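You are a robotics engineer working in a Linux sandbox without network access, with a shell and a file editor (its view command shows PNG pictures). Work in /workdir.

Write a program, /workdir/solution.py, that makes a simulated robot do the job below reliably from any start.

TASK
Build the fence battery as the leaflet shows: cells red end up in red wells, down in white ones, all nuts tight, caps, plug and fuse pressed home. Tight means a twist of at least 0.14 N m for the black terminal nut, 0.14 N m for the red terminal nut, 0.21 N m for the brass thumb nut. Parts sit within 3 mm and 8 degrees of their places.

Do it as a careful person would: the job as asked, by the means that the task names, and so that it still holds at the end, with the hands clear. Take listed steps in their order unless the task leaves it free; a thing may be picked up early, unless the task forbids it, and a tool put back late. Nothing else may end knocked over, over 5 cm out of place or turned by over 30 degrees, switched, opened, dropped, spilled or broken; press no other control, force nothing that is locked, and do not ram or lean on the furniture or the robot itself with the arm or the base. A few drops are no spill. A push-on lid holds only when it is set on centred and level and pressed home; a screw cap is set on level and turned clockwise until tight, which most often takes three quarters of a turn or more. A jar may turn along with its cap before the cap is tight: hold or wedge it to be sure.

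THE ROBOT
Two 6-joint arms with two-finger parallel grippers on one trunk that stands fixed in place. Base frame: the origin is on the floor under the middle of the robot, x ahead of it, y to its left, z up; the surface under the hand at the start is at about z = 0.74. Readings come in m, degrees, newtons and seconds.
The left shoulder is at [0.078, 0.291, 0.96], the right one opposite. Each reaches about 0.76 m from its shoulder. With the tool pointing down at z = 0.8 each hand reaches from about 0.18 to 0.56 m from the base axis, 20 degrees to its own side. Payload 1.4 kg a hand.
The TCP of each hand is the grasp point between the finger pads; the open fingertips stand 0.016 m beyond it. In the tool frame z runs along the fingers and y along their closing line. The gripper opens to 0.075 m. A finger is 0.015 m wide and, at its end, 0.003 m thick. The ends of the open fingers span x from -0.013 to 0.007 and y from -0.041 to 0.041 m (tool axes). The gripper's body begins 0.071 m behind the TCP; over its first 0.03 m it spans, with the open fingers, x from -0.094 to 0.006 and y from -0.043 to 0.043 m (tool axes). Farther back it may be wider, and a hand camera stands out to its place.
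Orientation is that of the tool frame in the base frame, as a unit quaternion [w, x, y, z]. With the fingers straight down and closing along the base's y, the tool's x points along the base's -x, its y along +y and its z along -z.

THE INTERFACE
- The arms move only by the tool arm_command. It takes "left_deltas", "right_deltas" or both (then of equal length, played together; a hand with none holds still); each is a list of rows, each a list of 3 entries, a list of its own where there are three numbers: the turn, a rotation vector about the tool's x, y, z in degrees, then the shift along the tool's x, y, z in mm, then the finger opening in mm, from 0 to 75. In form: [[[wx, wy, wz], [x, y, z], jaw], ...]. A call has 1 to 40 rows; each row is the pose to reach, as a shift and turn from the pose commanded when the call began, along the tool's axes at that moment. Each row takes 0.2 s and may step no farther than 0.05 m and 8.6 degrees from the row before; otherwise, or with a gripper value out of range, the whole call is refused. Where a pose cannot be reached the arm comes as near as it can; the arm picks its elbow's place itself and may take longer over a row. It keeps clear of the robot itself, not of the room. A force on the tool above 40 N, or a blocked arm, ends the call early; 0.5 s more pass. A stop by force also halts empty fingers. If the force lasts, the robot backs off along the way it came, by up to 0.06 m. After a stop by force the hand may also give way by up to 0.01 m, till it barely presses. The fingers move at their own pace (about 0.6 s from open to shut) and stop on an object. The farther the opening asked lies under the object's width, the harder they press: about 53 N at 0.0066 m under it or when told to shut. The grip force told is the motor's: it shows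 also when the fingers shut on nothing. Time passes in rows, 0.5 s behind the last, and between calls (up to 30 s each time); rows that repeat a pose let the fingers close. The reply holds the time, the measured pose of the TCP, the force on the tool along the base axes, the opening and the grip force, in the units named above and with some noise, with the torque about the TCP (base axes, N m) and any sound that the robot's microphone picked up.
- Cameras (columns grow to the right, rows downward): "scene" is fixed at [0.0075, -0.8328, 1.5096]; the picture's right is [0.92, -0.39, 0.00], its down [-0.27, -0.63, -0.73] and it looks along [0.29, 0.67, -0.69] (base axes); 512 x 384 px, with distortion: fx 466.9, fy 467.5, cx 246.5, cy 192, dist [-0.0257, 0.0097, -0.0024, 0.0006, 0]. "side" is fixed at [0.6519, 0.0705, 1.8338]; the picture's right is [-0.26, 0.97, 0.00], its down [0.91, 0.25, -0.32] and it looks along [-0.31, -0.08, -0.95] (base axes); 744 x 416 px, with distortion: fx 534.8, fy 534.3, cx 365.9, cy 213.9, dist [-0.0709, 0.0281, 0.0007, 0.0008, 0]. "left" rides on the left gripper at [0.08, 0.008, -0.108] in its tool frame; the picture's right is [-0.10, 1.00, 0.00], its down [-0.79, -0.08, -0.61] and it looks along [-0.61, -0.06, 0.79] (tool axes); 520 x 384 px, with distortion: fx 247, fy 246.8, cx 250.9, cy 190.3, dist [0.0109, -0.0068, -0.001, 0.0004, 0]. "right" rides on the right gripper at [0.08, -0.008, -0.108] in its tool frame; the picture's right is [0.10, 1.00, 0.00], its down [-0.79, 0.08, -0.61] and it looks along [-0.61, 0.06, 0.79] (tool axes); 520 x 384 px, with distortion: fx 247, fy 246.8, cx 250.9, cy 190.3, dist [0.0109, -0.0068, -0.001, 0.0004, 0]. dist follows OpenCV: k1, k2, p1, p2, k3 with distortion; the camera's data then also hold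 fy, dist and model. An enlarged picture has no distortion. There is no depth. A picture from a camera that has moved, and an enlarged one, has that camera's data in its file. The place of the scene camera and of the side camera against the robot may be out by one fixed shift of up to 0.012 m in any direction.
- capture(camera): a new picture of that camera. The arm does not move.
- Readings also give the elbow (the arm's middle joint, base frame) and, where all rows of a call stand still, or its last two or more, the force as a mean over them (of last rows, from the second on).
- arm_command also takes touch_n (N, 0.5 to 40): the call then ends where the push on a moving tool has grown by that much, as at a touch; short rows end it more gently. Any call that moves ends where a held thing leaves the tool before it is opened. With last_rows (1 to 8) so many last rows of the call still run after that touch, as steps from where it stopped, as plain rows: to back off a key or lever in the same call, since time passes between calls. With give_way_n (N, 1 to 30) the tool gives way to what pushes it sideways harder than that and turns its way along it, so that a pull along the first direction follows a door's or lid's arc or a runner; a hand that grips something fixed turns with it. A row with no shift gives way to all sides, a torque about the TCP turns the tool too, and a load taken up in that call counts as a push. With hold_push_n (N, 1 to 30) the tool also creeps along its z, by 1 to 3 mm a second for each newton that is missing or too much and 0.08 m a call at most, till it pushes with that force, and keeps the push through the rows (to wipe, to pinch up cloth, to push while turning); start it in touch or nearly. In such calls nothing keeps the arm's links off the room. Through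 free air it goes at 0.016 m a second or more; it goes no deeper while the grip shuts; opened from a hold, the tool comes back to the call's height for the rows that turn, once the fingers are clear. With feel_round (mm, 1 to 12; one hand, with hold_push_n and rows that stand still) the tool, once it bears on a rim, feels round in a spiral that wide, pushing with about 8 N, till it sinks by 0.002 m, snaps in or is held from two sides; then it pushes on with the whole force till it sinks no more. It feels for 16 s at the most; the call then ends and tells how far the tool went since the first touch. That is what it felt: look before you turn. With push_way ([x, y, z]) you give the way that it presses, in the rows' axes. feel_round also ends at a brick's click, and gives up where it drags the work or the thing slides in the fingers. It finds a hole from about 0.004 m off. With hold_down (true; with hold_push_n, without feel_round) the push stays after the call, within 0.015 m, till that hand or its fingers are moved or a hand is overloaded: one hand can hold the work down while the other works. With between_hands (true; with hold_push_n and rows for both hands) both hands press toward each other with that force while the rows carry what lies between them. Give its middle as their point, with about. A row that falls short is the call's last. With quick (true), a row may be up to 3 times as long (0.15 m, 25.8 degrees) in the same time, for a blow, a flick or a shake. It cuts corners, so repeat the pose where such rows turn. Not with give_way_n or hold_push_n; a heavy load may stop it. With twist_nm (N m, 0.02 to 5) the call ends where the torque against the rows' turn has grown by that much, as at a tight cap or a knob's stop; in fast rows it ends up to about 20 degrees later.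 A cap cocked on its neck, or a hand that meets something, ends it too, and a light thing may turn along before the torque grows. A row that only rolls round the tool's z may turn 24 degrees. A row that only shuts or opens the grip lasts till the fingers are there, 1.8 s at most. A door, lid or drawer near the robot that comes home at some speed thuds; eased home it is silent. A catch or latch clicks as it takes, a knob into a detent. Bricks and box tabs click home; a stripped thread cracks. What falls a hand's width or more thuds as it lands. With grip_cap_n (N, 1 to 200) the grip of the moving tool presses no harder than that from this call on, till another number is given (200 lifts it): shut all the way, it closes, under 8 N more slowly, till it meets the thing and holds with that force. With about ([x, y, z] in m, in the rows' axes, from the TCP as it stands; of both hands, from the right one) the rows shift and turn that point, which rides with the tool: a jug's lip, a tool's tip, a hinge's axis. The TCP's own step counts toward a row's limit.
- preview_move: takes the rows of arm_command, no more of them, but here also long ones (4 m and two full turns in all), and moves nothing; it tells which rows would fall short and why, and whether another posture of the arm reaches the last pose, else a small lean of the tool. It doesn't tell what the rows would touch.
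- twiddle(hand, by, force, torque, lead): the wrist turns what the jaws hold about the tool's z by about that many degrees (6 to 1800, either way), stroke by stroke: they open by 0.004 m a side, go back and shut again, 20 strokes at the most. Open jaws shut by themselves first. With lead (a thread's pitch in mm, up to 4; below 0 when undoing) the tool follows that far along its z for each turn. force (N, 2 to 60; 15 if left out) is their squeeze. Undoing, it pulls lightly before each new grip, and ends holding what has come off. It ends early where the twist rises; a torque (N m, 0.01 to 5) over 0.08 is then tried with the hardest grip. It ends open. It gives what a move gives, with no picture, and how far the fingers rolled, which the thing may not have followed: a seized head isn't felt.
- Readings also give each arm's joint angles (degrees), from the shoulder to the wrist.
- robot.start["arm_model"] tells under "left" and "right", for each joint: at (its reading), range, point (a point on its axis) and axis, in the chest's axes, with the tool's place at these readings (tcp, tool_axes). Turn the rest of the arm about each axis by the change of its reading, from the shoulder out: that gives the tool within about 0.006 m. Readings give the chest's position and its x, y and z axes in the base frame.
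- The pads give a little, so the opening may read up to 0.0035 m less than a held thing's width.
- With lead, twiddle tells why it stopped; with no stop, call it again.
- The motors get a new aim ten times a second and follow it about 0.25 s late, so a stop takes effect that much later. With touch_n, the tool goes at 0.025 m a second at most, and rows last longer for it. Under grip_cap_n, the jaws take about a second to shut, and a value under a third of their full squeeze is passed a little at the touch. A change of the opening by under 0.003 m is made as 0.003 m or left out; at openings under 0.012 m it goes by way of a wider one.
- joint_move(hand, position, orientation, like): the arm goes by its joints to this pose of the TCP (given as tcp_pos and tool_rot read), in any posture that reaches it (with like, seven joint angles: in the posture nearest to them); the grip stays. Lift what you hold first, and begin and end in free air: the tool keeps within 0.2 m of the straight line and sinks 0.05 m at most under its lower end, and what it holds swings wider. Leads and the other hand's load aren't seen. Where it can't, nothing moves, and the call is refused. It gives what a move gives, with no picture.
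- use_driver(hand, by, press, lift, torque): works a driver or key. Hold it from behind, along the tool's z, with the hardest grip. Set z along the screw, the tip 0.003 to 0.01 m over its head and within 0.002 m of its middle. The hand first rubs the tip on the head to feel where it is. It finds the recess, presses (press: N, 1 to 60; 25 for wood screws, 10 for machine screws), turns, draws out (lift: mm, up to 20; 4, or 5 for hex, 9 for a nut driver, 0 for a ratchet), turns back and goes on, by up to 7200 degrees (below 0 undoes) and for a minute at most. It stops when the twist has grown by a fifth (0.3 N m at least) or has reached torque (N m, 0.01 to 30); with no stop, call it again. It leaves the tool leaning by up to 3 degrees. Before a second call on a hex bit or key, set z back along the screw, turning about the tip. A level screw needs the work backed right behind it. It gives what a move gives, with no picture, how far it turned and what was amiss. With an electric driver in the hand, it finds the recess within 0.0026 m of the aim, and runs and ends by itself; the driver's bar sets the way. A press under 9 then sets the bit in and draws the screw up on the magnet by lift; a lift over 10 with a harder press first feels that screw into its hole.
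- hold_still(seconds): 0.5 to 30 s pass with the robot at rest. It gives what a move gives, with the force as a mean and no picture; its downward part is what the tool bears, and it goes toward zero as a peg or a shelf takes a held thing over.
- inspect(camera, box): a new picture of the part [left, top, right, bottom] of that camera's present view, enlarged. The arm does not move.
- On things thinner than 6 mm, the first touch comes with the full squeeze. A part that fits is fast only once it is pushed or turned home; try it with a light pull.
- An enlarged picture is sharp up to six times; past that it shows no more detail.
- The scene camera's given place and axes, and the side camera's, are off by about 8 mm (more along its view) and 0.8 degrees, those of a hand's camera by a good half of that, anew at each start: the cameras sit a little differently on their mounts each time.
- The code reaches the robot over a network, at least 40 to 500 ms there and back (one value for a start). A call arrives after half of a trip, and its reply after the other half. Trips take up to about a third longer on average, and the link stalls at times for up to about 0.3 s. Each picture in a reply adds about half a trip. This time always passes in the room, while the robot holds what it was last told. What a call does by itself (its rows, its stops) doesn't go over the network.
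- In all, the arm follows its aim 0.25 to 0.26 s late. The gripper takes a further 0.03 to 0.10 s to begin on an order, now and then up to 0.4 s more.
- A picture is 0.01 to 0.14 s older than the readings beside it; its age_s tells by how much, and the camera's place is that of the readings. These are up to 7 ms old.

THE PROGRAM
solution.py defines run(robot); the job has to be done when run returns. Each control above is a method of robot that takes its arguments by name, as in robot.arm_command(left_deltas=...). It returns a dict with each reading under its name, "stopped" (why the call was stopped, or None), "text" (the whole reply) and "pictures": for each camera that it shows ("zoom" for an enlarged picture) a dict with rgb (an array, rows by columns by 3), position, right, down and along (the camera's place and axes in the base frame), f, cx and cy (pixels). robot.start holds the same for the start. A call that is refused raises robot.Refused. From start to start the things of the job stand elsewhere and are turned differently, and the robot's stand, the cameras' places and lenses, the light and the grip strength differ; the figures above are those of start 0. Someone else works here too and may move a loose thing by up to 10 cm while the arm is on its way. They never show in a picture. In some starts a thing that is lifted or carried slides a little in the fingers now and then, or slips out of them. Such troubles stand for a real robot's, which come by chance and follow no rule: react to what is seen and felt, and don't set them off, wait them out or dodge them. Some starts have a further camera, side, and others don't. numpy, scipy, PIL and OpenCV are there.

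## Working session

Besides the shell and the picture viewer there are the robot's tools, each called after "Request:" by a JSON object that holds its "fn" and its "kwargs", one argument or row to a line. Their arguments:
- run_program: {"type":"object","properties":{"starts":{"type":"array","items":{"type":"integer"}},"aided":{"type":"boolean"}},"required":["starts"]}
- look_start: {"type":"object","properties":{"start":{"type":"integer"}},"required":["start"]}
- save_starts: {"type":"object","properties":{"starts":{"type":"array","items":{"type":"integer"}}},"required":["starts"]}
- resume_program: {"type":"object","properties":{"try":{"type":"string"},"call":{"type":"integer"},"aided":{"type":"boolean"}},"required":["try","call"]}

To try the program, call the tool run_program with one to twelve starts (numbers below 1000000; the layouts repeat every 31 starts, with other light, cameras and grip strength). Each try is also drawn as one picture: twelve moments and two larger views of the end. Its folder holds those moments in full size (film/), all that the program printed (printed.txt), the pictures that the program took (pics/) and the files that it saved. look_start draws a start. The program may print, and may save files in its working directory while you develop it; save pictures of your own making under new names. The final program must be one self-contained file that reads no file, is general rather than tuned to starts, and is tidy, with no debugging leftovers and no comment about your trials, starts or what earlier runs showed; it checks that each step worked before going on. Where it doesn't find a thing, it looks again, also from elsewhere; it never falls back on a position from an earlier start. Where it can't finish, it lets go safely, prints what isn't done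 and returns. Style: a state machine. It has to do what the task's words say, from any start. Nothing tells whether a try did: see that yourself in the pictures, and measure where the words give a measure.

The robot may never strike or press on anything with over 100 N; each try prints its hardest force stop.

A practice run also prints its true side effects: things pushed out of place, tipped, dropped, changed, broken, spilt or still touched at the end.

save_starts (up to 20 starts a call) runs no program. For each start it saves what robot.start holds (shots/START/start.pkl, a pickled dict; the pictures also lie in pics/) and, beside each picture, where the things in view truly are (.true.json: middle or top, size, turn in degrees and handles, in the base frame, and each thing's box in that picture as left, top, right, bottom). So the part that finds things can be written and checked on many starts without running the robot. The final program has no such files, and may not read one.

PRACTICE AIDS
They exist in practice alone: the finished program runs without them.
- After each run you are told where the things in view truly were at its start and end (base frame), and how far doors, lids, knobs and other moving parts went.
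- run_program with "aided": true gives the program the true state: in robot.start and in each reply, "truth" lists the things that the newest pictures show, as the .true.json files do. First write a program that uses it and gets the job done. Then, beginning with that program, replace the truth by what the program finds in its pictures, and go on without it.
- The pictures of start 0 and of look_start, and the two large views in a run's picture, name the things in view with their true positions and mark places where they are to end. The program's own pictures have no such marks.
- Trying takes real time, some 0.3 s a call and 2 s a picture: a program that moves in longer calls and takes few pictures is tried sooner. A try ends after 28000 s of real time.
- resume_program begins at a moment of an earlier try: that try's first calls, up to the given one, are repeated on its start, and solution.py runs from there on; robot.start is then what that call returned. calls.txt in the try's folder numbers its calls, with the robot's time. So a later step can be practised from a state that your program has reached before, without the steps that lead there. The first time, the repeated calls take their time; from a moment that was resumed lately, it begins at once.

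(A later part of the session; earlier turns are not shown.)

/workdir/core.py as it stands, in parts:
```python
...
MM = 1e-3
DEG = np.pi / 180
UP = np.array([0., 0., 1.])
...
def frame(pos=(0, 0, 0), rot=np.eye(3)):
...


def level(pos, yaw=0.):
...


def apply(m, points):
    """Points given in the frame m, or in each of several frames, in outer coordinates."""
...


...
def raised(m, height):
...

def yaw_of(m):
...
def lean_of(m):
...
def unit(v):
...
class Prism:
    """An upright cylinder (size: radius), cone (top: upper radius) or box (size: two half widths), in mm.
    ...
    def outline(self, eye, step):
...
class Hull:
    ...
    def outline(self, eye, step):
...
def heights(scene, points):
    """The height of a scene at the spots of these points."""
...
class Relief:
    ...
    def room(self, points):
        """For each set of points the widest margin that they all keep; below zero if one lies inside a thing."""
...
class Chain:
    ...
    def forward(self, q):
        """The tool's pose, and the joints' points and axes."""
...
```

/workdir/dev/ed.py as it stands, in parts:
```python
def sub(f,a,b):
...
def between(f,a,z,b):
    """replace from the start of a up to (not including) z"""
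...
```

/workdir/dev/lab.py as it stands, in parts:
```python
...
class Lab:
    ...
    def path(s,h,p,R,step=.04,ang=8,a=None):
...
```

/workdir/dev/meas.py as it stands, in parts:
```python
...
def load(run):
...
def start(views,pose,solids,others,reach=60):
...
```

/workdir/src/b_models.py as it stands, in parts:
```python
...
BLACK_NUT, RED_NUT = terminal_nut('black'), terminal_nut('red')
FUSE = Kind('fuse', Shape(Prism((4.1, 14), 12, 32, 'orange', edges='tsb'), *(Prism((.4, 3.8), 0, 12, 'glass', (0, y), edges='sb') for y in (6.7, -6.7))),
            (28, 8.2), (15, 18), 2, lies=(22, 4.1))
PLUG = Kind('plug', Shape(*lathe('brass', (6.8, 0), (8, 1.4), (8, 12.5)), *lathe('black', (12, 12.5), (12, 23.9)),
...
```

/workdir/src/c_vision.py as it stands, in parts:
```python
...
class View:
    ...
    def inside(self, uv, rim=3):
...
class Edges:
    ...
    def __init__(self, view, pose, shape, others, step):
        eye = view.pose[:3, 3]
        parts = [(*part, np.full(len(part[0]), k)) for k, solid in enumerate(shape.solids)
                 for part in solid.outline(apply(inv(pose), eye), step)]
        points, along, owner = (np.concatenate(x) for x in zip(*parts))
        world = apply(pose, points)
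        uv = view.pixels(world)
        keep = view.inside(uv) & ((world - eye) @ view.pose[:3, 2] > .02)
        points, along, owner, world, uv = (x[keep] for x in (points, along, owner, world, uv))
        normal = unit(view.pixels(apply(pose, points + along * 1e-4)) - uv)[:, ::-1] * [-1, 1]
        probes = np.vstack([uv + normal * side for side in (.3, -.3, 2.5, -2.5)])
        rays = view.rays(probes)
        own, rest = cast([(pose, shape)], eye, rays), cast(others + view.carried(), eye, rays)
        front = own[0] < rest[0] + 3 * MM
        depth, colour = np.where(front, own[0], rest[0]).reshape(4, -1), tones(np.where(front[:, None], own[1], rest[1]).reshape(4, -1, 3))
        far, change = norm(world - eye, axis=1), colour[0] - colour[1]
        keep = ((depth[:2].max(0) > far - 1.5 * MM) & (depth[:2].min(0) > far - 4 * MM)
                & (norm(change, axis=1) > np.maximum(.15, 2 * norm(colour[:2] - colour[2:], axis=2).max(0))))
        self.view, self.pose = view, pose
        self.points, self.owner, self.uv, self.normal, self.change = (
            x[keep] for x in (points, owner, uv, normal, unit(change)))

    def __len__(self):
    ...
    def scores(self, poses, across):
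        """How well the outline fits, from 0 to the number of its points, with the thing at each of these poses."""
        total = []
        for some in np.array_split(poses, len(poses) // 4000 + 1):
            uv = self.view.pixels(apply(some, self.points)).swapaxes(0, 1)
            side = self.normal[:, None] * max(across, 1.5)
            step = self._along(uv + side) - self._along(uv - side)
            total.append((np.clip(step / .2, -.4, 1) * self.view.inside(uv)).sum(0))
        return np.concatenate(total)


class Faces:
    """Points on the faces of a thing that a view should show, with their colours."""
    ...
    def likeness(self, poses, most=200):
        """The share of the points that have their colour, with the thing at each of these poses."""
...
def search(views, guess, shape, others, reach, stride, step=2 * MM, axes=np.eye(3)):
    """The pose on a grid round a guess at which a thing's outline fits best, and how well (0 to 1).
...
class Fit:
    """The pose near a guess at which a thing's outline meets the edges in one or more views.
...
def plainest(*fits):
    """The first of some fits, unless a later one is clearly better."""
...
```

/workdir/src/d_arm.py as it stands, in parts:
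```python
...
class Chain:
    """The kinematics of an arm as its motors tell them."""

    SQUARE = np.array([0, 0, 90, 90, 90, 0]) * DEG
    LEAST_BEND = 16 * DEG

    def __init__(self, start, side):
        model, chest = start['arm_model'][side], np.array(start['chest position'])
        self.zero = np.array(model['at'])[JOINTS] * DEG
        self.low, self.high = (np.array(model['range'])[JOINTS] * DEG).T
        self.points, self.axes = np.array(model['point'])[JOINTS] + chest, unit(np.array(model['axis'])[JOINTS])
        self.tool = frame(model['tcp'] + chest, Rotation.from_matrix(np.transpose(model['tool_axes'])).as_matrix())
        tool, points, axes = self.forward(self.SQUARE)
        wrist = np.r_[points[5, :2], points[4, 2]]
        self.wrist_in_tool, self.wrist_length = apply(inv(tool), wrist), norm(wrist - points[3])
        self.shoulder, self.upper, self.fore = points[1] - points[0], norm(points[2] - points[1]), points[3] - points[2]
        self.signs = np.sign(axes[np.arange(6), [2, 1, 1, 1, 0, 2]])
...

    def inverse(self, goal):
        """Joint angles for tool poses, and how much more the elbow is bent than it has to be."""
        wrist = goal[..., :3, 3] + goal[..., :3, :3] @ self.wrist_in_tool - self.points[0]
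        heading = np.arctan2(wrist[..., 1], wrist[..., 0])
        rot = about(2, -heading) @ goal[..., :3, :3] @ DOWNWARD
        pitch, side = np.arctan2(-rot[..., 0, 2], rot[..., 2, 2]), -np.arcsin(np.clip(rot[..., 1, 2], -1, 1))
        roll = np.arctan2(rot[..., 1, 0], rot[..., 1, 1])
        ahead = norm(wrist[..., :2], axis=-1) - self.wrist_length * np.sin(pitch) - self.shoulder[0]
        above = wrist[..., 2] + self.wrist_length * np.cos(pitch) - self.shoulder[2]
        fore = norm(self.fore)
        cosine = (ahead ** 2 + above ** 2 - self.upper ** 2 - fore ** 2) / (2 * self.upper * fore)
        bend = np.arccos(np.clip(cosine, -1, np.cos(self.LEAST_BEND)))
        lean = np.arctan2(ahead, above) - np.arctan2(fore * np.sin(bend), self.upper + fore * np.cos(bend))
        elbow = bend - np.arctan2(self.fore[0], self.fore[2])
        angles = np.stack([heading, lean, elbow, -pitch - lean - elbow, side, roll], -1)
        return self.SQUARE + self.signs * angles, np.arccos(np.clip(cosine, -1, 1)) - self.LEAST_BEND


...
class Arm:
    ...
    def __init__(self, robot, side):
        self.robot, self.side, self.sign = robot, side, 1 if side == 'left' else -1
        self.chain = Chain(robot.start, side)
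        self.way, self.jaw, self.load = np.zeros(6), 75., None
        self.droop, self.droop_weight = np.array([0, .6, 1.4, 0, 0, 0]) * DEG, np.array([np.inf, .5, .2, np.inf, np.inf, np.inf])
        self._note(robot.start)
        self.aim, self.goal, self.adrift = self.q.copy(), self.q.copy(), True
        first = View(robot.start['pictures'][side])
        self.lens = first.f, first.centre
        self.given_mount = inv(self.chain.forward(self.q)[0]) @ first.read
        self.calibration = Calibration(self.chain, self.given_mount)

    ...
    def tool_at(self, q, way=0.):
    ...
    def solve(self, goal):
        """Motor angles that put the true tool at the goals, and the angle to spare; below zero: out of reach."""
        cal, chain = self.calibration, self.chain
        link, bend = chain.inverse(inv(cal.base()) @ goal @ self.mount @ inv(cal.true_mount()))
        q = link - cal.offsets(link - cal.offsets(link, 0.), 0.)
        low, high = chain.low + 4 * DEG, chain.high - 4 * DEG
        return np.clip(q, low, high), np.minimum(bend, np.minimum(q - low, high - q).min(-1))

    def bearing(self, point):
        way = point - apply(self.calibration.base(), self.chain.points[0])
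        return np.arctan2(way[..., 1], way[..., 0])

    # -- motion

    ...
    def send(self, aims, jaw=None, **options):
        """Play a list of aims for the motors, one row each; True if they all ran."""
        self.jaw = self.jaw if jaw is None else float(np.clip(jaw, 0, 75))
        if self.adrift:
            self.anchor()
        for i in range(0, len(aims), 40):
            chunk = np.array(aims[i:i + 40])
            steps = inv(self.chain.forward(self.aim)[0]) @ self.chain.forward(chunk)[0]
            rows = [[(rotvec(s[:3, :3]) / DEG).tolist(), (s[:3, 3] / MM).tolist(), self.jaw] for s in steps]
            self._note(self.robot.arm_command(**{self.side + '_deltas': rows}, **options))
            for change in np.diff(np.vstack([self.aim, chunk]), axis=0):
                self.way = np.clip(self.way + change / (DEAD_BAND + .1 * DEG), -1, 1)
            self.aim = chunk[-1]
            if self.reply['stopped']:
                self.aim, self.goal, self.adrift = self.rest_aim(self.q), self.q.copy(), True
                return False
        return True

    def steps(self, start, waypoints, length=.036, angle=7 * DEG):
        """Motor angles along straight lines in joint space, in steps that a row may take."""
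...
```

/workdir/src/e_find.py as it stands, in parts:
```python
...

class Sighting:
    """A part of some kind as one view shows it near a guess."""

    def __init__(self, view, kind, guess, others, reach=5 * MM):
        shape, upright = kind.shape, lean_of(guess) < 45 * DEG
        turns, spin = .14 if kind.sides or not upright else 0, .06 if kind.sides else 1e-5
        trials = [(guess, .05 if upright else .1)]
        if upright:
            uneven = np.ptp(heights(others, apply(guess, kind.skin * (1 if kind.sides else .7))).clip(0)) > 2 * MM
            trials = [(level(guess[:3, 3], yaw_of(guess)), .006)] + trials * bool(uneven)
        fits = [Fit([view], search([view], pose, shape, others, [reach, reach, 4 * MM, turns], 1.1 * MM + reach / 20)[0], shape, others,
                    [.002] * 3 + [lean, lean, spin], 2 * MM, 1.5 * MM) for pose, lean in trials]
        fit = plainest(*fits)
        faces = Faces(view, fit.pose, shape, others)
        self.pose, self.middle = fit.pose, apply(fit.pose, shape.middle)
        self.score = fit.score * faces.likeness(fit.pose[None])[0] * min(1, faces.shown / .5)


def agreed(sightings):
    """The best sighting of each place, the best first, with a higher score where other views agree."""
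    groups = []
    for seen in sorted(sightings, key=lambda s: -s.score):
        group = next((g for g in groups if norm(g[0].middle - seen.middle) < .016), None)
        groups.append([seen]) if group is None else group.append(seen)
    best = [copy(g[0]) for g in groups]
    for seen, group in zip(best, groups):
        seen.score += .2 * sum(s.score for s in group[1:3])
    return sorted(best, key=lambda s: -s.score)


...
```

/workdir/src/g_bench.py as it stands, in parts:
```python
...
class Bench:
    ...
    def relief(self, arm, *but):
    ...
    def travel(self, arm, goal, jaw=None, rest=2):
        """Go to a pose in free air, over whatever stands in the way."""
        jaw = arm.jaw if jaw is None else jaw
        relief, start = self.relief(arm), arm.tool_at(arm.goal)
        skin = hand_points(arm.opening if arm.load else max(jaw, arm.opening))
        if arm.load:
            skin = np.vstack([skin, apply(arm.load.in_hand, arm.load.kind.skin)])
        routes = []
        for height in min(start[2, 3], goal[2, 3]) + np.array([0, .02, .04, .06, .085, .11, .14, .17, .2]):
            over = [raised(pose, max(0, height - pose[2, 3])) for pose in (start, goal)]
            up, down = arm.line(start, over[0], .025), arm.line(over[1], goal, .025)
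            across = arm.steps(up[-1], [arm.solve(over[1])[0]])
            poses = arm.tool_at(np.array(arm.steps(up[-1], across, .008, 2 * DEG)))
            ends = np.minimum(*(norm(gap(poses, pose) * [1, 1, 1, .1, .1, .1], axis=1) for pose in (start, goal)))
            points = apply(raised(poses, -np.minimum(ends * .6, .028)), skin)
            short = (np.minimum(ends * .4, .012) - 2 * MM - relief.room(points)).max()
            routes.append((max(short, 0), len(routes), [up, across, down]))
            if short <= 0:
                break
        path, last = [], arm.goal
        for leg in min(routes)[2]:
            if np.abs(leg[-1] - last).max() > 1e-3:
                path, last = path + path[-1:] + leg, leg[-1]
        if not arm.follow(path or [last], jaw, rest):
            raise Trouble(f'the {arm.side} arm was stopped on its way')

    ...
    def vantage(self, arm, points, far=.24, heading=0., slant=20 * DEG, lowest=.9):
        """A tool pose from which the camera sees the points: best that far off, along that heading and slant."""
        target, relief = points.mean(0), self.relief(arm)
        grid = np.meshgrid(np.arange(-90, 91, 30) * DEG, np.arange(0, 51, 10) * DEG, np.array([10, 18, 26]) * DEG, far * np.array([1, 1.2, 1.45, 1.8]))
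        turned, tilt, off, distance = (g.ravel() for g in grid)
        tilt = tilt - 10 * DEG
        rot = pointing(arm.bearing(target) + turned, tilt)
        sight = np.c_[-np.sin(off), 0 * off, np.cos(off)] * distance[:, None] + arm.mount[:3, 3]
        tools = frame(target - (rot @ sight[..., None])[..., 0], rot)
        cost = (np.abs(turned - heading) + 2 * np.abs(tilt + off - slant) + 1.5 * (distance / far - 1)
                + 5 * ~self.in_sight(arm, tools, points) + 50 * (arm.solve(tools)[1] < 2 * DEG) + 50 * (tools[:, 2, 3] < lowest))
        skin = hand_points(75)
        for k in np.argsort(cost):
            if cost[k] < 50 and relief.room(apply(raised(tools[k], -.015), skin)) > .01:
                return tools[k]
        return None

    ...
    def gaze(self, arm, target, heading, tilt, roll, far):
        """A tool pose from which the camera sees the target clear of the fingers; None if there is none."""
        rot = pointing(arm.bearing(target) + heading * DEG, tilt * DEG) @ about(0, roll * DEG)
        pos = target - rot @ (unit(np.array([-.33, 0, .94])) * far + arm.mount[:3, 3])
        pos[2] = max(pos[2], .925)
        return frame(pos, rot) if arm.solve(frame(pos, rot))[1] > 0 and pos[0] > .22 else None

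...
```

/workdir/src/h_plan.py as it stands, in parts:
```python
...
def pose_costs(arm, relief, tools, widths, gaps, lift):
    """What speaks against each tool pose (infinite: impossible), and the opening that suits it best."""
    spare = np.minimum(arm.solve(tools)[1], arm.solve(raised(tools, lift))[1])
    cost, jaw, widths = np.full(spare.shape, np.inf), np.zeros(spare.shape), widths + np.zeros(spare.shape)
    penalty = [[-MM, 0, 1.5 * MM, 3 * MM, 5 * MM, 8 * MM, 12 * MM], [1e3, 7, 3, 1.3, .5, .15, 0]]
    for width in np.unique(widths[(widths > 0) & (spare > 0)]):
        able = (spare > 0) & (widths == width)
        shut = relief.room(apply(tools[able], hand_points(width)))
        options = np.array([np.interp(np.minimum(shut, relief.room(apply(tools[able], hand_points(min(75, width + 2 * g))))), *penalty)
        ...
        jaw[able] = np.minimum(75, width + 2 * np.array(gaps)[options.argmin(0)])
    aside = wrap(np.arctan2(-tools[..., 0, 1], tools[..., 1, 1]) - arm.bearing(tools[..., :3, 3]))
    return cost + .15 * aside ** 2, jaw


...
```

View /workdir/v/a.png

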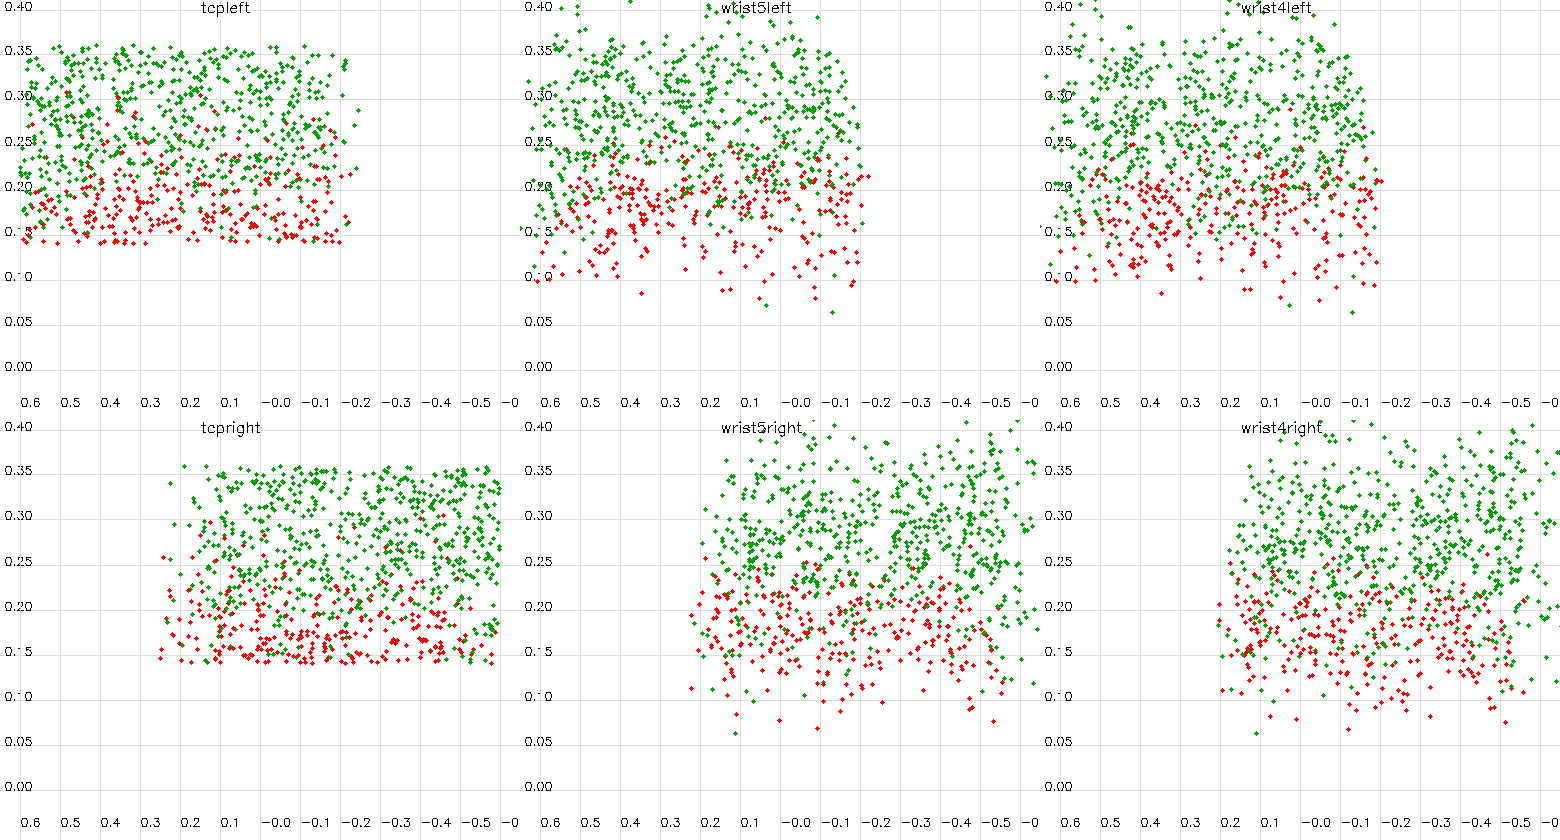

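```bash
cd /workdir && cat > dev/t_probe2.py <<'E'
import sys; sys.path[:0]=['/workdir/dev']
from t_probe import *
from scipy.optimize import minimize
txt=[o[1] for st in(0,3) for o in pickle.load(open(f'runs/035_start{st}/probe.pkl','rb'))]
use=np.array(['another posture' not in t and 'other arm' not in t and 'joint' not in t for t in txt])
T=np.concatenate([d[3] for d in D])[use]; P=np.concatenate([d[4] for d in D])[use]; bad=np.concatenate([d[2] for d in D])[use]
sg=np.concatenate([np.full(len(d[1]),1 if d[5]=='left' else -1) for d in D])[use]
def boxd(p,b):
    d=np.stack([p[...,0]-b[0],np.abs(p[...,1])-b[1],np.maximum(p[...,2]-b[2],b[3]-p[...,2])],-1)
    return norm(np.maximum(d,0),axis=-1)+np.minimum(d.max(-1),0)
def dist(x,all=False):
    b=x[:4]; S=x[4:].reshape(-1,3)
    pts=apply(T,np.c_[S[:,0],0*S[:,0],S[:,1]]); d=boxd(pts,b)-S[:,2]
    return d if all else d.min(1)
S0=np.array([[0,0,.04],[-.044,-.09,.07],[.085,-.115,.05],[-.044,-.17,.07]])
x0=np.r_[.12,.42,.92,.85,S0.ravel()]
def loss(x,s): 
    d=dist(x)*np.where(bad,1,-1)/s; return np.logaddexp(0,d).clip(0,6).sum()+(((x-x0)/.05)**2).sum()*.5
x=x0
for s in(.01,.005,.003,.002):
    x=minimize(loss,x,args=(s,),method='L-BFGS-B').x; d=dist(x); print(s,x[:4],x[4:].reshape(-1,3).round(3).tolist(),((d<0)!=bad).sum(),len(bad))
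print(np.sort(d[bad])[-15:],np.sort(d[~bad])[:15]); print(np.bincount(dist(x,True).argmin(1)[bad]))
for i in np.argsort(-d*bad)[:8]: print(d[i],T[i,:3,3],T[i,:3,2],T[i,:3,0],sg[i])
E
python3 dev/t_probe2.py
```

```text
0.01 [0.092 0.402 0.874 0.849] [[-0.006, 0.009, 0.054], [-0.037, -0.127, 0.152], [0.076, -0.118, 0.04], [-0.044, -0.17, 0.07]] 137 1742
0.005 [0.089 0.402 0.873 0.849] [[-0.003, 0.005, 0.059], [-0.037, -0.13, 0.156], [0.079, -0.12, 0.042], [-0.044, -0.17, 0.07]] 137 1742
0.003 [0.088 0.4   0.875 0.85 ] [[0.002, 0.011, 0.058], [-0.035, -0.13, 0.156], [0.079, -0.12, 0.043], [-0.044, -0.17, 0.07]] 138 1742
0.002 [0.094 0.409 0.88  0.85 ] [[0.002, 0.009, 0.052], [-0.038, -0.132, 0.15], [0.075, -0.115, 0.039], [-0.044, -0.17, 0.07]] 136 1742
[0.017 0.017 0.017 0.017 0.017 0.023 0.024 0.025 0.025 0.026 0.027 0.03  0.032 0.032 0.04 ] [-0.052 -0.044 -0.038 -0.032 -0.032 -0.031 -0.025 -0.024 -0.023 -0.022 -0.021 -0.021 -0.021 -0.021 -0.019]
[  8 492   3]
0.039566761686180646 [ 0.257 -0.469  0.759] [ 0.148 -0.077 -0.986] [-0.875  0.454 -0.167] -1
0.03215908008823046 [0.204 0.424 0.894] [ 0.193  0.315 -0.929] [-0.486 -0.792 -0.37 ] 1
0.03199525082022711 [0.228 0.247 0.855] [ 0.189 -0.068 -0.98 ] [-0.923  0.33  -0.2  ] 1
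0.029624633593468258 [0.271 0.155 0.762] [ 0.258  0.057 -0.964] [-0.942 -0.207 -0.265] 1
0.027254144074531944 [0.199 0.053 0.871] [-0.006  0.008 -1.   ] [-0.602  0.798  0.01 ] 1
0.02559856319582615 [0.305 0.149 0.802] [ 0.54   0.221 -0.812] [-0.752 -0.307 -0.584] 1
0.025214591604218073 [0.251 0.39  0.888] [ 0.564  0.204 -0.8  ] [-0.753 -0.272 -0.599] 1
0.024882819885264917 [0.224 0.231 0.898] [ 0.45  -0.369 -0.813] [-0.629  0.516 -0.582] 1
```

```bash
cd /workdir && cat > dev/t_probe2.py <<'E'
import sys; sys.path[:0]=['/workdir/dev']
from t_probe import *
from scipy.optimize import minimize
txt=[o[1] for st in(0,3) for o in pickle.load(open(f'runs/035_start{st}/probe.pkl','rb'))]
use=np.array(['another posture' not in t and 'other arm' not in t and 'joint' not in t for t in txt])
T=np.concatenate([d[3] for d in D])[use]; P=np.concatenate([d[4] for d in D])[use]; bad=np.concatenate([d[2] for d in D])[use]
sg=np.concatenate([np.full(len(d[1]),1 if d[5]=='left' else -1) for d in D])[use]
def boxd(p,b):
    d=np.stack([p[...,0]-b[0],np.abs(p[...,1])-b[1],np.maximum(p[...,2]-b[2],b[3]-p[...,2])],-1)
    return norm(np.maximum(d,0),axis=-1)+np.minimum(d.max(-1),0)
def dist(x,all=False):
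    b=x[:4]; S=x[4:].reshape(-1,4)
    pts=apply(T,S[:,:3]); d=boxd(pts,b)-S[:,3]
    return d if all else d.min(1)
if __name__=='__main__':
  rng=np.random.default_rng(0); res=[]
  for trial in range(6):
    S0=np.array([[0,0,0,.05],[-.06,0,-.08,.1],[.085,0,-.115,.05],[-.044,0,-.17,.1],[-.044,.04,-.08,.08],[-.044,-.04,-.08,.08]])+rng.normal(0,.015,(6,4))*[1,.3,1,1]
    x0=np.r_[.1,.40,.89,.8,S0.ravel()]
    def loss(x,s): 
        d=dist(x)*np.where(bad,1,-1)/s; return np.log1p(np.logaddexp(0,d)).sum()+(((x-x0)/.08)**2).sum()*.5
    x=x0
    for s in(.015,.007,.003):
        x=minimize(loss,x,args=(s,),method='L-BFGS-B',options=dict(maxiter=80)).x; d=dist(x)
    print(x[:4],x[4:].reshape(-1,4).round(3).tolist(),((d<0)!=bad).sum(),np.bincount(dist(x,True).argmin(1)[bad]))
E
time python3 dev/t_probe2.py
```

```text
[0.146 0.419 0.856 0.821] [[0.003, 0.024, 0.002, 0.03], [-0.005, -0.032, -0.011, 0.037], [0.075, 0.003, -0.131, 0.037], [-0.079, -0.001, -0.189, 0.089], [-0.019, 0.026, -0.039, 0.052], [-0.049, -0.006, -0.088, 0.086]] 55 [ 78  91  83   0  94 157]
[0.135 0.413 0.851 0.837] [[0.042, 0.0, 0.01, 0.015], [-0.057, -0.004, -0.091, 0.096], [0.079, 0.003, -0.135, 0.047], [-0.036, -0.0, -0.139, 0.101], [-0.017, 0.021, -0.03, 0.067], [-0.016, -0.029, -0.034, 0.062]] 62 [ 14 100  87  18 163 121]
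[0.141 0.415 0.855 0.833] [[0.043, -0.002, 0.01, 0.009], [-0.05, -0.006, -0.093, 0.093], [0.077, 0.004, -0.134, 0.041], [-0.05, -0.005, -0.144, 0.094], [-0.017, 0.019, -0.03, 0.061], [-0.011, -0.028, -0.025, 0.049]] 59 [ 13 151  82   2 166  89]
[0.149 0.421 0.859 0.838] [[-0.009, -0.014, 0.045, -0.003], [-0.015, 0.012, -0.026, 0.056], [0.074, 0.002, -0.134, 0.036], [-0.059, -0.001, -0.166, 0.095], [-0.055, -0.003, -0.095, 0.084], [-0.017, -0.032, -0.043, 0.047]] 55 [  4 205  83   1 130  80]
[0.143 0.417 0.857 0.832] [[0.002, -0.003, -0.02, 0.029], [-0.05, -0.006, -0.092, 0.09], [0.076, 0.003, -0.135, 0.039], [-0.074, -0.004, -0.182, 0.095], [-0.014, 0.018, -0.026, 0.057], [-0.011, -0.025, -0.025, 0.049]] 61 [  0 163  81   0 164  95]
[0.13  0.423 0.855 0.818] [[0.037, -0.002, 0.004, 0.021], [-0.054, -0.005, -0.098, 0.103], [0.092, -0.022, -0.131, 0.03], [0.085, 0.027, -0.135, 0.034], [-0.018, 0.024, -0.037, 0.07], [-0.015, -0.032, -0.034, 0.062]] 56 [ 25 103  55  32 164 124]
real	1m7.878s
user	2m8.267s
sys	0m0.155s
```

```bash
cd /workdir && cat > dev/t_probe3.py <<'E'
import sys; sys.path[:0]=['/workdir/dev']
from t_probe2 import *
def unpack(y): return np.r_[y[:4],y[4],0,y[5],y[6], y[7],0,y[8],y[9], y[10],y[11],y[12],y[13], y[10],-y[11],y[12],y[13], y[14],0,y[15],y[16]]
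y0=np.array([.142,.417,.856,.83, -.05,-.092,.09, .076,-.135,.04, -.013,.025,-.027,.055, -.05,-.15,.094])
def loss(y,s):
    d=dist(unpack(y))*np.where(bad,1,-1)/s; return np.log1p(np.logaddexp(0,d)).sum()+(((y-y0)/.03)**2).sum()*.5
y=y0
for s in(.007,.003): y=minimize(loss,y,args=(s,),method='L-BFGS-B',options=dict(maxiter=80)).x
y=y.round(3); x=unpack(y); d=dist(x); print(y,((d<0)!=bad).sum()); print(np.sort(d[bad])[-35:],np.sort(d[~bad])[:30])
for i in np.argsort(-d*bad)[:6]: print(d[i],T[i,:3,3],T[i,:3,2],T[i,:3,0],sg[i],dist(x,True)[i])
Tf=D[0][0].forward(np.array([68.6,58,79,74,103,-16])*DEG)[0]; S=x[4:].reshape(-1,4); print(Tf[:3,3],boxd(apply(Tf,S[:,:3]),x[:4])-S[:,3])
E
time python3 dev/t_probe3.py; grep -h "out of reach" runs/03[234]*/log.txt | cut -c1-220 | head -12
```

```text
[ 0.148  0.421  0.861  0.829 -0.046 -0.087  0.084  0.071 -0.135  0.037 -0.01   0.021 -0.022  0.045 -0.05  -0.151  0.091] 61
[0.    0.001 0.001 0.003 0.003 0.003 0.004 0.005 0.005 0.006 0.006 0.006 0.006 0.006 0.007 0.007 0.008 0.01  0.01  0.01  0.012 0.013 0.014 0.014 0.016 0.022 0.026 0.029 0.033 0.035 0.035 0.039 0.04
 0.04  0.055] [-0.01  -0.009 -0.008 -0.008 -0.007 -0.007 -0.006 -0.006 -0.006 -0.005 -0.005 -0.004 -0.004 -0.003 -0.002 -0.002 -0.002 -0.002 -0.002 -0.002 -0.002 -0.001 -0.001 -0.001 -0.    -0.     0.     0.
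  0.     0.   ]
0.05508439012844405 [0.251 0.39  0.888] [ 0.564  0.204 -0.8  ] [-0.753 -0.272 -0.599] 1 [0.068 0.055 0.059 0.072 0.095]
0.040340395954161425 [0.242 0.345 0.887] [ 0.677  0.031 -0.735] [-0.734 -0.034 -0.678] 1 [0.055 0.04  0.054 0.055 0.082]
0.03995029902756275 [0.224 0.231 0.898] [ 0.45  -0.369 -0.813] [-0.629  0.516 -0.582] 1 [0.066 0.068 0.06  0.04  0.102]
0.03893437375721334 [ 0.232 -0.305  0.875] [ 0.58  -0.106 -0.808] [-0.795  0.146 -0.589] -1 [0.047 0.044 0.046 0.039 0.078]
0.034926271313048665 [0.228 0.247 0.855] [ 0.189 -0.068 -0.98 ] [-0.923  0.33  -0.2  ] 1 [0.054 0.075 0.049 0.035 0.089]
0.034775639190086735 [0.231 0.272 0.856] [ 0.477  0.087 -0.875] [-0.86  -0.158 -0.484] 1 [0.04  0.041 0.035 0.042 0.069]
[0.215 0.04  0.784] [-0.018  0.059  0.048  0.011 -0.023]
12 {'stopped': None, 'time': 290.1, 'left hand out of reach, approached as far as the arm can': "row 4 (row 4: the arm would meet the robot's body; short by 0.009 m and 2.0 degrees)", "left joints allow a turn about the 
['time: 290.1', 'left_tcp_pos: [0.2148, 0.0401, 0.7846]', 'left_tool_rot: [-0.193, 0.668, 0.685, 0.215]', 'left_force: [0.2, 0.4, 0.4]', 'left_ft_torque: [0.0, 0.04, 0.02]', 'left_opening: 0.0451', 'left_gripper_force: 0
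11 {'stopped': None, 'time': 291.0, 'left hand out of reach, approached as far as the arm can': "row 1 (row 1: the arm would meet the robot's body; short by 0.007 m and 2.0 degrees)", "left joints allow a turn about the 
['time: 291.0', 'left_tcp_pos: [0.215, 0.0402, 0.7846]', 'left_tool_rot: [-0.192, 0.669, 0.685, 0.216]', 'left_force: [0.0, -0.3, -0.2]', 'left_ft_torque: [0.0, 0.07, 0.0]', 'left_opening: 0.0451', 'left_gripper_force: 0
16 {'stopped': None, 'time': 292.3, 'left hand out of reach, approached as far as the arm can': "row 3 (row 3: the arm would meet the robot's body; short by 0.006 m and 1.0 degrees)", "left joints allow a turn about the 
['time: 292.3', 'left_tcp_pos: [0.2146, 0.0415, 0.7762]', 'left_tool_rot: [-0.195, 0.668, 0.684, 0.219]', 'left_force: [-0.7, 3.0, 2.0]', 'left_ft_torque: [0.02, 0.06, 0.04]', 'left_opening: 0.0451', 'left_gripper_force:
12 {'stopped': None, 'time': 294.2, 'left hand out of reach, approached as far as the arm can': "row 4 (row 4: the arm would meet the robot's body; short by 0.01 m and 2.0 degrees)", "left joints allow a turn about the t
['time: 294.2', 'left_tcp_pos: [0.2152, 0.043, 0.7705]', 'left_tool_rot: [-0.184, 0.671, 0.685, 0.216]', 'left_force: [0.7, -1.5, -0.1]', 'left_ft_torque: [0.03, 0.08, -0.01]', 'left_opening: 0.0451', 'left_gripper_force
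11 {'stopped': None, 'time': 295.3, 'left hand out of reach, approached as far as the arm can': "row 2 (row 2: the arm would meet the robot's body; short by 0.012 m and 3.0 degrees)", "left joints allow a turn about the 
['time: 295.3', 'left_tcp_pos: [0.2131, 0.0513, 0.7681]', 'left_tool_rot: [-0.189, 0.67, 0.684, 0.217]', 'left_force: [0.6, -1.9, -2.2]', 'left_ft_torque: [0.08, 0.03, -0.03]', 'left_opening: 0.0451', 'left_gripper_force
real	0m5.111s
user	0m8.707s
sys	0m0.110s
```

```bash
cd /workdir && cat > dev/t_probe3.py <<'E'
import sys; sys.path[:0]=['/workdir/dev']
from t_probe2 import *
def bd(p,c,h):
    d=np.abs(np.stack([p[...,0],np.abs(p[...,1]),p[...,2]],-1)-c)-h
    return norm(np.maximum(d,0),axis=-1)+np.minimum(d.max(-1),0)
def dist(y,T=T):
    S=np.r_[y[4],0,y[5],y[6], y[7],0,y[8],y[9], y[10],y[11],y[12],y[13], y[10],-y[11],y[12],y[13], y[14],0,y[15],y[16]].reshape(-1,4)
    p=apply(T,S[:,:3])
    return (np.minimum(bd(p,[0,0,y[2]],[y[0],y[1],y[3]]),bd(p,[y[17],.3,.9],[0,0,y[18]])-y[19])-S[:,3]).min(-1)
y0=np.array([.148,.421,.845,.016, -.046,-.087,.084, .071,-.135,.037, -.01,.021,-.022,.045, -.05,-.151,.091, .06,.07,.06])
def loss(y,s):
    d=dist(y)*np.where(bad,1,-1)/s; return np.log1p(np.logaddexp(0,d)).sum()+(((y-y0)/.03)**2).sum()*.5
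y=y0
for s in(.007,.003): y=minimize(loss,y,args=(s,),method='L-BFGS-B',options=dict(maxiter=120)).x
y=y.round(3); d=dist(y); print(y,((d<0)!=bad).sum()); print(np.sort(d[bad])[-25:],np.sort(d[~bad])[:20])
for i in np.argsort(-d*bad)[:5]: print(d[i],T[i,:3,3],T[i,:3,2],T[i,:3,0],sg[i])
Tf=D[0][0].forward(np.array([68.6,58,79,74,103,-16])*DEG)[0]; print(dist(y,Tf))
E
time python3 dev/t_probe3.py
```

```text
[ 0.158  0.424  0.842  0.02  -0.044 -0.082  0.074  0.068 -0.129  0.031 -0.005  0.033 -0.004  0.021 -0.053 -0.159  0.081  0.038  0.076  0.075] 33
[-0.001 -0.001 -0.001 -0.001 -0.001 -0.001 -0.     0.     0.001  0.001  0.001  0.001  0.002  0.002  0.002  0.002  0.002  0.003  0.004  0.004  0.005  0.005  0.006  0.006  0.006] [-0.015 -0.011 -0.009 -0.009 -0.004 -0.003 -0.003 -0.003 -0.003 -0.002 -0.002 -0.001 -0.001 -0.001 -0.     0.     0.     0.     0.     0.   ]
0.006477201656708148 [0.204 0.424 0.894] [ 0.193  0.315 -0.929] [-0.486 -0.792 -0.37 ] 1
0.005758815047951657 [0.272 0.381 0.823] [ 0.389  0.494 -0.778] [-0.481 -0.611 -0.629] 1
0.005685081450591961 [ 0.212 -0.377  0.816] [ 0.202  0.225 -0.953] [-0.636 -0.71  -0.303] -1
0.005000330327416692 [0.2   0.003 0.833] [ 0.177 -0.125 -0.976] [-0.798  0.562 -0.216] -1
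0.0049603853652327445 [ 0.211 -0.144  0.818] [ 0.278  0.22  -0.935] [-0.733 -0.58  -0.355] 1
-0.020787256503850854
real	0m10.734s
user	0m19.162s
sys	0m0.127s
```

```bash
cd /workdir && python3 - <<'E'
import pickle
for s in (0,3,5,17,30):
    st=pickle.load(open(f'shots/{s}/start.pkl','rb')); print(st['chest position'],st['arm_model']['left']['point'][0])
E
cat > /tmp/e.py <<'E'
import sys; sys.path[:0]=['/workdir/dev']
from ed import *
# --- body keep-out
sub('src/d_arm.py',"""    LEAST_BEND = 16 * DEG

    def __init__(self, start, side):""","""    LEAST_BEND = 16 * DEG
    HAND = np.array([[-44, 0, -82, 74], [68, 0, -129, 31], [-5, 33, -4, 21], [-5, -33, -4, 21], [-53, 0, -159, 81]]) * MM
    BODY = np.array([[0, 0, -77, 158, 424, 20, 0], [38, 300, -19, 0, 0, 76, 75]]) * MM

    def __init__(self, start, side):""")
sub('src/d_arm.py',"""    def inverse(self, goal):""","""    def clearance(self, q):
        \"\"\"How far the hand (balls) keeps from the robot's shelf and shoulders (rounded boxes).\"\"\"
        balls = np.abs(apply(self.forward(q)[0], self.HAND[:, :3]) - self.points[0] * UP * [0, 0, 1] * [1, 1, 0])
        return 0

    def inverse(self, goal):""")
between('src/d_arm.py',"        balls = np.abs(apply(self.forward(q)[0]","    def inverse(self, goal)","""        balls = apply(self.forward(q)[0], self.HAND[:, :3]) - self.points[0] * UP
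        balls[..., 1] = np.abs(balls[..., 1])
        beyond = np.abs(balls[..., None, :] - self.BODY[:, :3]) - self.BODY[:, 3:6]
        return (norm(beyond.clip(0), axis=-1) - self.BODY[:, 6] - self.HAND[:, 3:]).min((-1, -2))

""")
sub('src/d_arm.py',"""        return np.clip(q, low, high), np.minimum(bend, np.minimum(q - low, high - q).min(-1))
""","""        return np.clip(q, low, high), np.minimum(bend, np.minimum(q - low, high - q).min(-1))

    def spare(self, goal):
        \"\"\"The angle to spare at these goals, where nearness to the body counts as well.\"\"\"
        q, spare = self.solve(goal)
        return np.minimum(spare, (self.chain.clearance(q) - 8 * MM) * 15)
""")
sub('src/d_arm.py',"""            if self.reply['stopped']:
                self.aim, self.goal""","""            if self.reply['stopped'] or any('out of reach' in name for name in self.reply):
                self.aim, self.goal""")
sub('src/d_arm.py',"self.way, self.jaw, self.load = np.zeros(6), 75., None","self.way, self.jaw, self.load, self.shunned = np.zeros(6), 75., None, []")
sub('src/g_bench.py',"50 * (arm.solve(tools)[1] < 2 * DEG)","50 * (arm.spare(tools) < 2 * DEG)")
sub('src/g_bench.py',"arm.solve(frame(pos, rot))[1] > 0","arm.spare(frame(pos, rot)) > 0")
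sub('src/g_bench.py',"""            poses = arm.tool_at(np.array(arm.steps(up[-1], across, .008, 2 * DEG)))
""","""            angles = np.array(arm.steps(up[-1], across, .008, 2 * DEG))
            poses = arm.tool_at(angles)
""")
sub('src/g_bench.py',"""            short = (np.minimum(ends * .4, .012) - 2 * MM - relief.room(points)).max()
""","""            short = (np.minimum(ends * .4, .012) - 2 * MM - np.minimum(relief.room(points), arm.chain.clearance(angles))).max()
""")
sub('src/h_plan.py',"spare = np.minimum(arm.solve(tools)[1], arm.solve(raised(tools, lift))[1])","spare = np.minimum(arm.spare(tools), arm.spare(raised(tools, lift)))")
sub('src/h_plan.py',"""    return cost + .15 * aside ** 2, jaw
""","""    for pose in arm.shunned:
        unlike = norm(tools[..., :3, :3] - pose[:3, :3], axis=(-1, -2)) ** 2 + norm(tools[..., :3, 3] - pose[:3, 3], axis=-1) ** 2 / .015
        cost += 1.5 * np.exp(-2 * unlike)
    return cost + .15 * aside ** 2, jaw
""")
# --- edges weighted by their expected contrast
sub('src/c_vision.py',"""        self.points, self.owner, self.uv, self.normal, self.change = (
            x[keep] for x in (points, owner, uv, normal, unit(change)))
""","""        self.points, self.uv, self.normal, self.change, self.weight = (
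            x[keep] for x in (points, uv, normal, unit(change), np.minimum(1, norm(change, axis=1) / .5) ** 2))
""")
sub('src/c_vision.py',"""        parts = [(*part, np.full(len(part[0]), k)) for k, solid in enumerate(shape.solids)
                 for part in solid.outline(apply(inv(pose), eye), step)]
        points, along, owner = (np.concatenate(x) for x in zip(*parts))
""","""        parts = [part for solid in shape.solids for part in solid.outline(apply(inv(pose), eye), step)]
        points, along = (np.concatenate(x) for x in zip(*parts))
""")
sub('src/c_vision.py',"points, along, owner, world, uv = (x[keep] for x in (points, along, owner, world, uv))","points, along, world, uv = (x[keep] for x in (points, along, world, uv))")
sub('src/c_vision.py',"""            total.append((np.clip(step / .2, -.4, 1) * self.view.inside(uv)).sum(0))
        return np.concatenate(total)""","""            total.append(self.weight @ (np.clip(step / .2, -.4, 1) * self.view.inside(uv)))
        return np.concatenate(total) / self.weight.mean()""")
# --- sighting
between('src/e_find.py',"class Sighting:","def agreed(","""class Sighting:
    \"\"\"A part of some kind as one view shows it near a guess.

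    It is taken to be at the height of the guess, or if it is seated straight over or under it, unless it clearly is not.\"\"\"

    def __init__(self, view, kind, guess, others, reach=5 * MM, seated=False):
        shape, upright = kind.shape, lean_of(guess) < 45 * DEG
        turns, spin = .14 if kind.sides or not upright else 0, .06 if kind.sides else 1e-5
        plain, lean = (level(guess[:3, 3], yaw_of(guess)), .006) if upright else (guess, .1)
        likely, free = np.array([[0, 0, reach] if seated else [reach, reach, 0], [reach, reach, 4 * MM]])
        trials = [(plain, likely, lean), (plain, free, lean)]
        if upright and np.ptp(heights(others, apply(guess, kind.skin * (1 if kind.sides else .7))).clip(0)) > 2 * MM:
            trials.append((guess, free, .05))
        fit = plainest(*(Fit([view], search([view], pose, shape, others, [*extent, turns], 1.1 * MM + reach / 20)[0], shape, others,
                             [*np.clip(extent, MM, 2 * MM), lean, lean, spin], 2 * MM, 1.5 * MM) for pose, extent, lean in trials))
        faces = Faces(view, fit.pose, shape, others)
        self.pose, self.middle = fit.pose, apply(fit.pose, shape.middle)
        self.score = fit.score * faces.likeness(fit.pose[None])[0] * min(1, faces.shown / .5)


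""")
sub('src/b_models.py',"Prism((4.1, 14), 12, 32, 'orange'","Prism((3.95, 14.4), 12, 32.7, 'orange'")
sub('src/b_models.py',"(28, 8.2), (15, 18), 2, lies=(22, 4.1))","(28.8, 8), (15, 18), 2, lies=(22, 4))")
E
python3 /tmp/e.py && python3 build.py && cat dev/t_s.py dev/t_s2.py; grep -n "owner" dev/*.py | head; ls dev
```

```text
[0.0, -0.0, 0.9602] [0.06, 0.3, -0.0409]
[0.0001, -0.0001, 0.9599] [0.06, 0.3, -0.0409]
[-0.0001, -0.0, 0.96] [0.06, 0.3, -0.0409]
[0.0001, 0.0, 0.96] [0.06, 0.3, -0.0409]
[-0.0001, 0.0001, 0.96] [0.06, 0.3, -0.0409]
from t_hold import *
def last_ck(run,frac=None):
    return sorted(int(f.split('ck_')[1][:-4]) for f in glob.glob(f'/workdir/runs/{run}/ck_*.pkl'))
if __name__=='__main__':
    run='032_start15'; d,get=views_of(run); job=job_at(run,107); b=job.bench; part=[p for p in b.parts if p.kind is FUSE][0]
    others=b.scene(part); v=get(49); right=get(50).drawn[-1][0]; wrong=v.drawn[-1][0]
    print((inv(b.trays[1][0])@right)[:3,3]*1000,(inv(b.trays[1][0])@wrong)[:3,3]*1000,(inv(b.trays[1][0])@part.pose)[:3,3]*1000)
    ims=[]
    for g in (part.pose,right):
        e=Edges(v,g,FUSE.shape,others,2*MM); print(len(e),e.scores(np.array([wrong,right]),4)/len(e))
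        f=Fit([v],g,FUSE.shape,others,[.002]*3+[.006,.006,.06],2*MM,1.5*MM); print(f.score,f.count); ims.append(edges_image(v,f,1.5))
        for u,c,o in list(zip(e.uv,e.change,e.owner))[::4]: print(u.round(),c.round(2),o)
    cv2.imwrite('/workdir/v/a.png',np.hstack(ims))
from t_hold import *
run='032_start5'; d,get=views_of(run); job=job_at(run,338); b=job.bench; part=job.part
others=b.scene(part); v=get(144); wrong=v.drawn[0][0]; g=raised(b.holder@STEPS[15].seat,.007); print(rec.v6(gap(g,part.pose)))
e=Edges(v,g,part.kind.shape,others,2*MM); print(len(e),e.scores(np.array([wrong,g]),8)/len(e))
ims=[]
for gg in (g,):
    f=Fit([v],gg,part.kind.shape,others,[.002]*3+[.006,.006,.06],2*MM,1.5*MM); print(f.score,f.count,rec.v6(gap(g,f.pose))); ims.append(edges_image(v,f,1.5))
for u,c,o,n in list(zip(e.uv,e.change,e.owner,e.normal))[::3]: print(u.round(),c.round(2),o,(v.sample(v.tones,(u+8*n)[None,None])-v.sample(v.tones,(u-8*n)[None,None]))[0,0].round(2))
cv2.imwrite('/workdir/v/a.png',np.hstack(ims))
dev/t_s.py:12:        for u,c,o in list(zip(e.uv,e.change,e.owner))[::4]: print(u.round(),c.round(2),o)
dev/t_s2.py:8:for u,c,o,n in list(zip(e.uv,e.change,e.owner,e.normal))[::3]: print(u.round(),c.round(2),o,(v.sample(v.tones,(u+8*n)[None,None])-v.sample(v.tones,(u-8*n)[None,None]))[0,0].round(2))
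__pycache__
ba.pkl
ba.py
calls.py
ed.py
err.py
f1.py
hfit.py
k1.py
k2.py
kin.py
lab.py
m1.py
m2.py
m3.py
m4.py
m5.py
m6.py
m7.py
m_guard.py
m_seated.py
meas.py
mont.py
o1.py
o2.py
p1.py
prof.py
reach.py
rec.py
show.py
t_find.py
t_fit.py
t_hold.py
t_ov.py
t_probe.py
t_probe2.py
t_probe3.py
t_s.py
t_s2.py
vis.py
x.py
```

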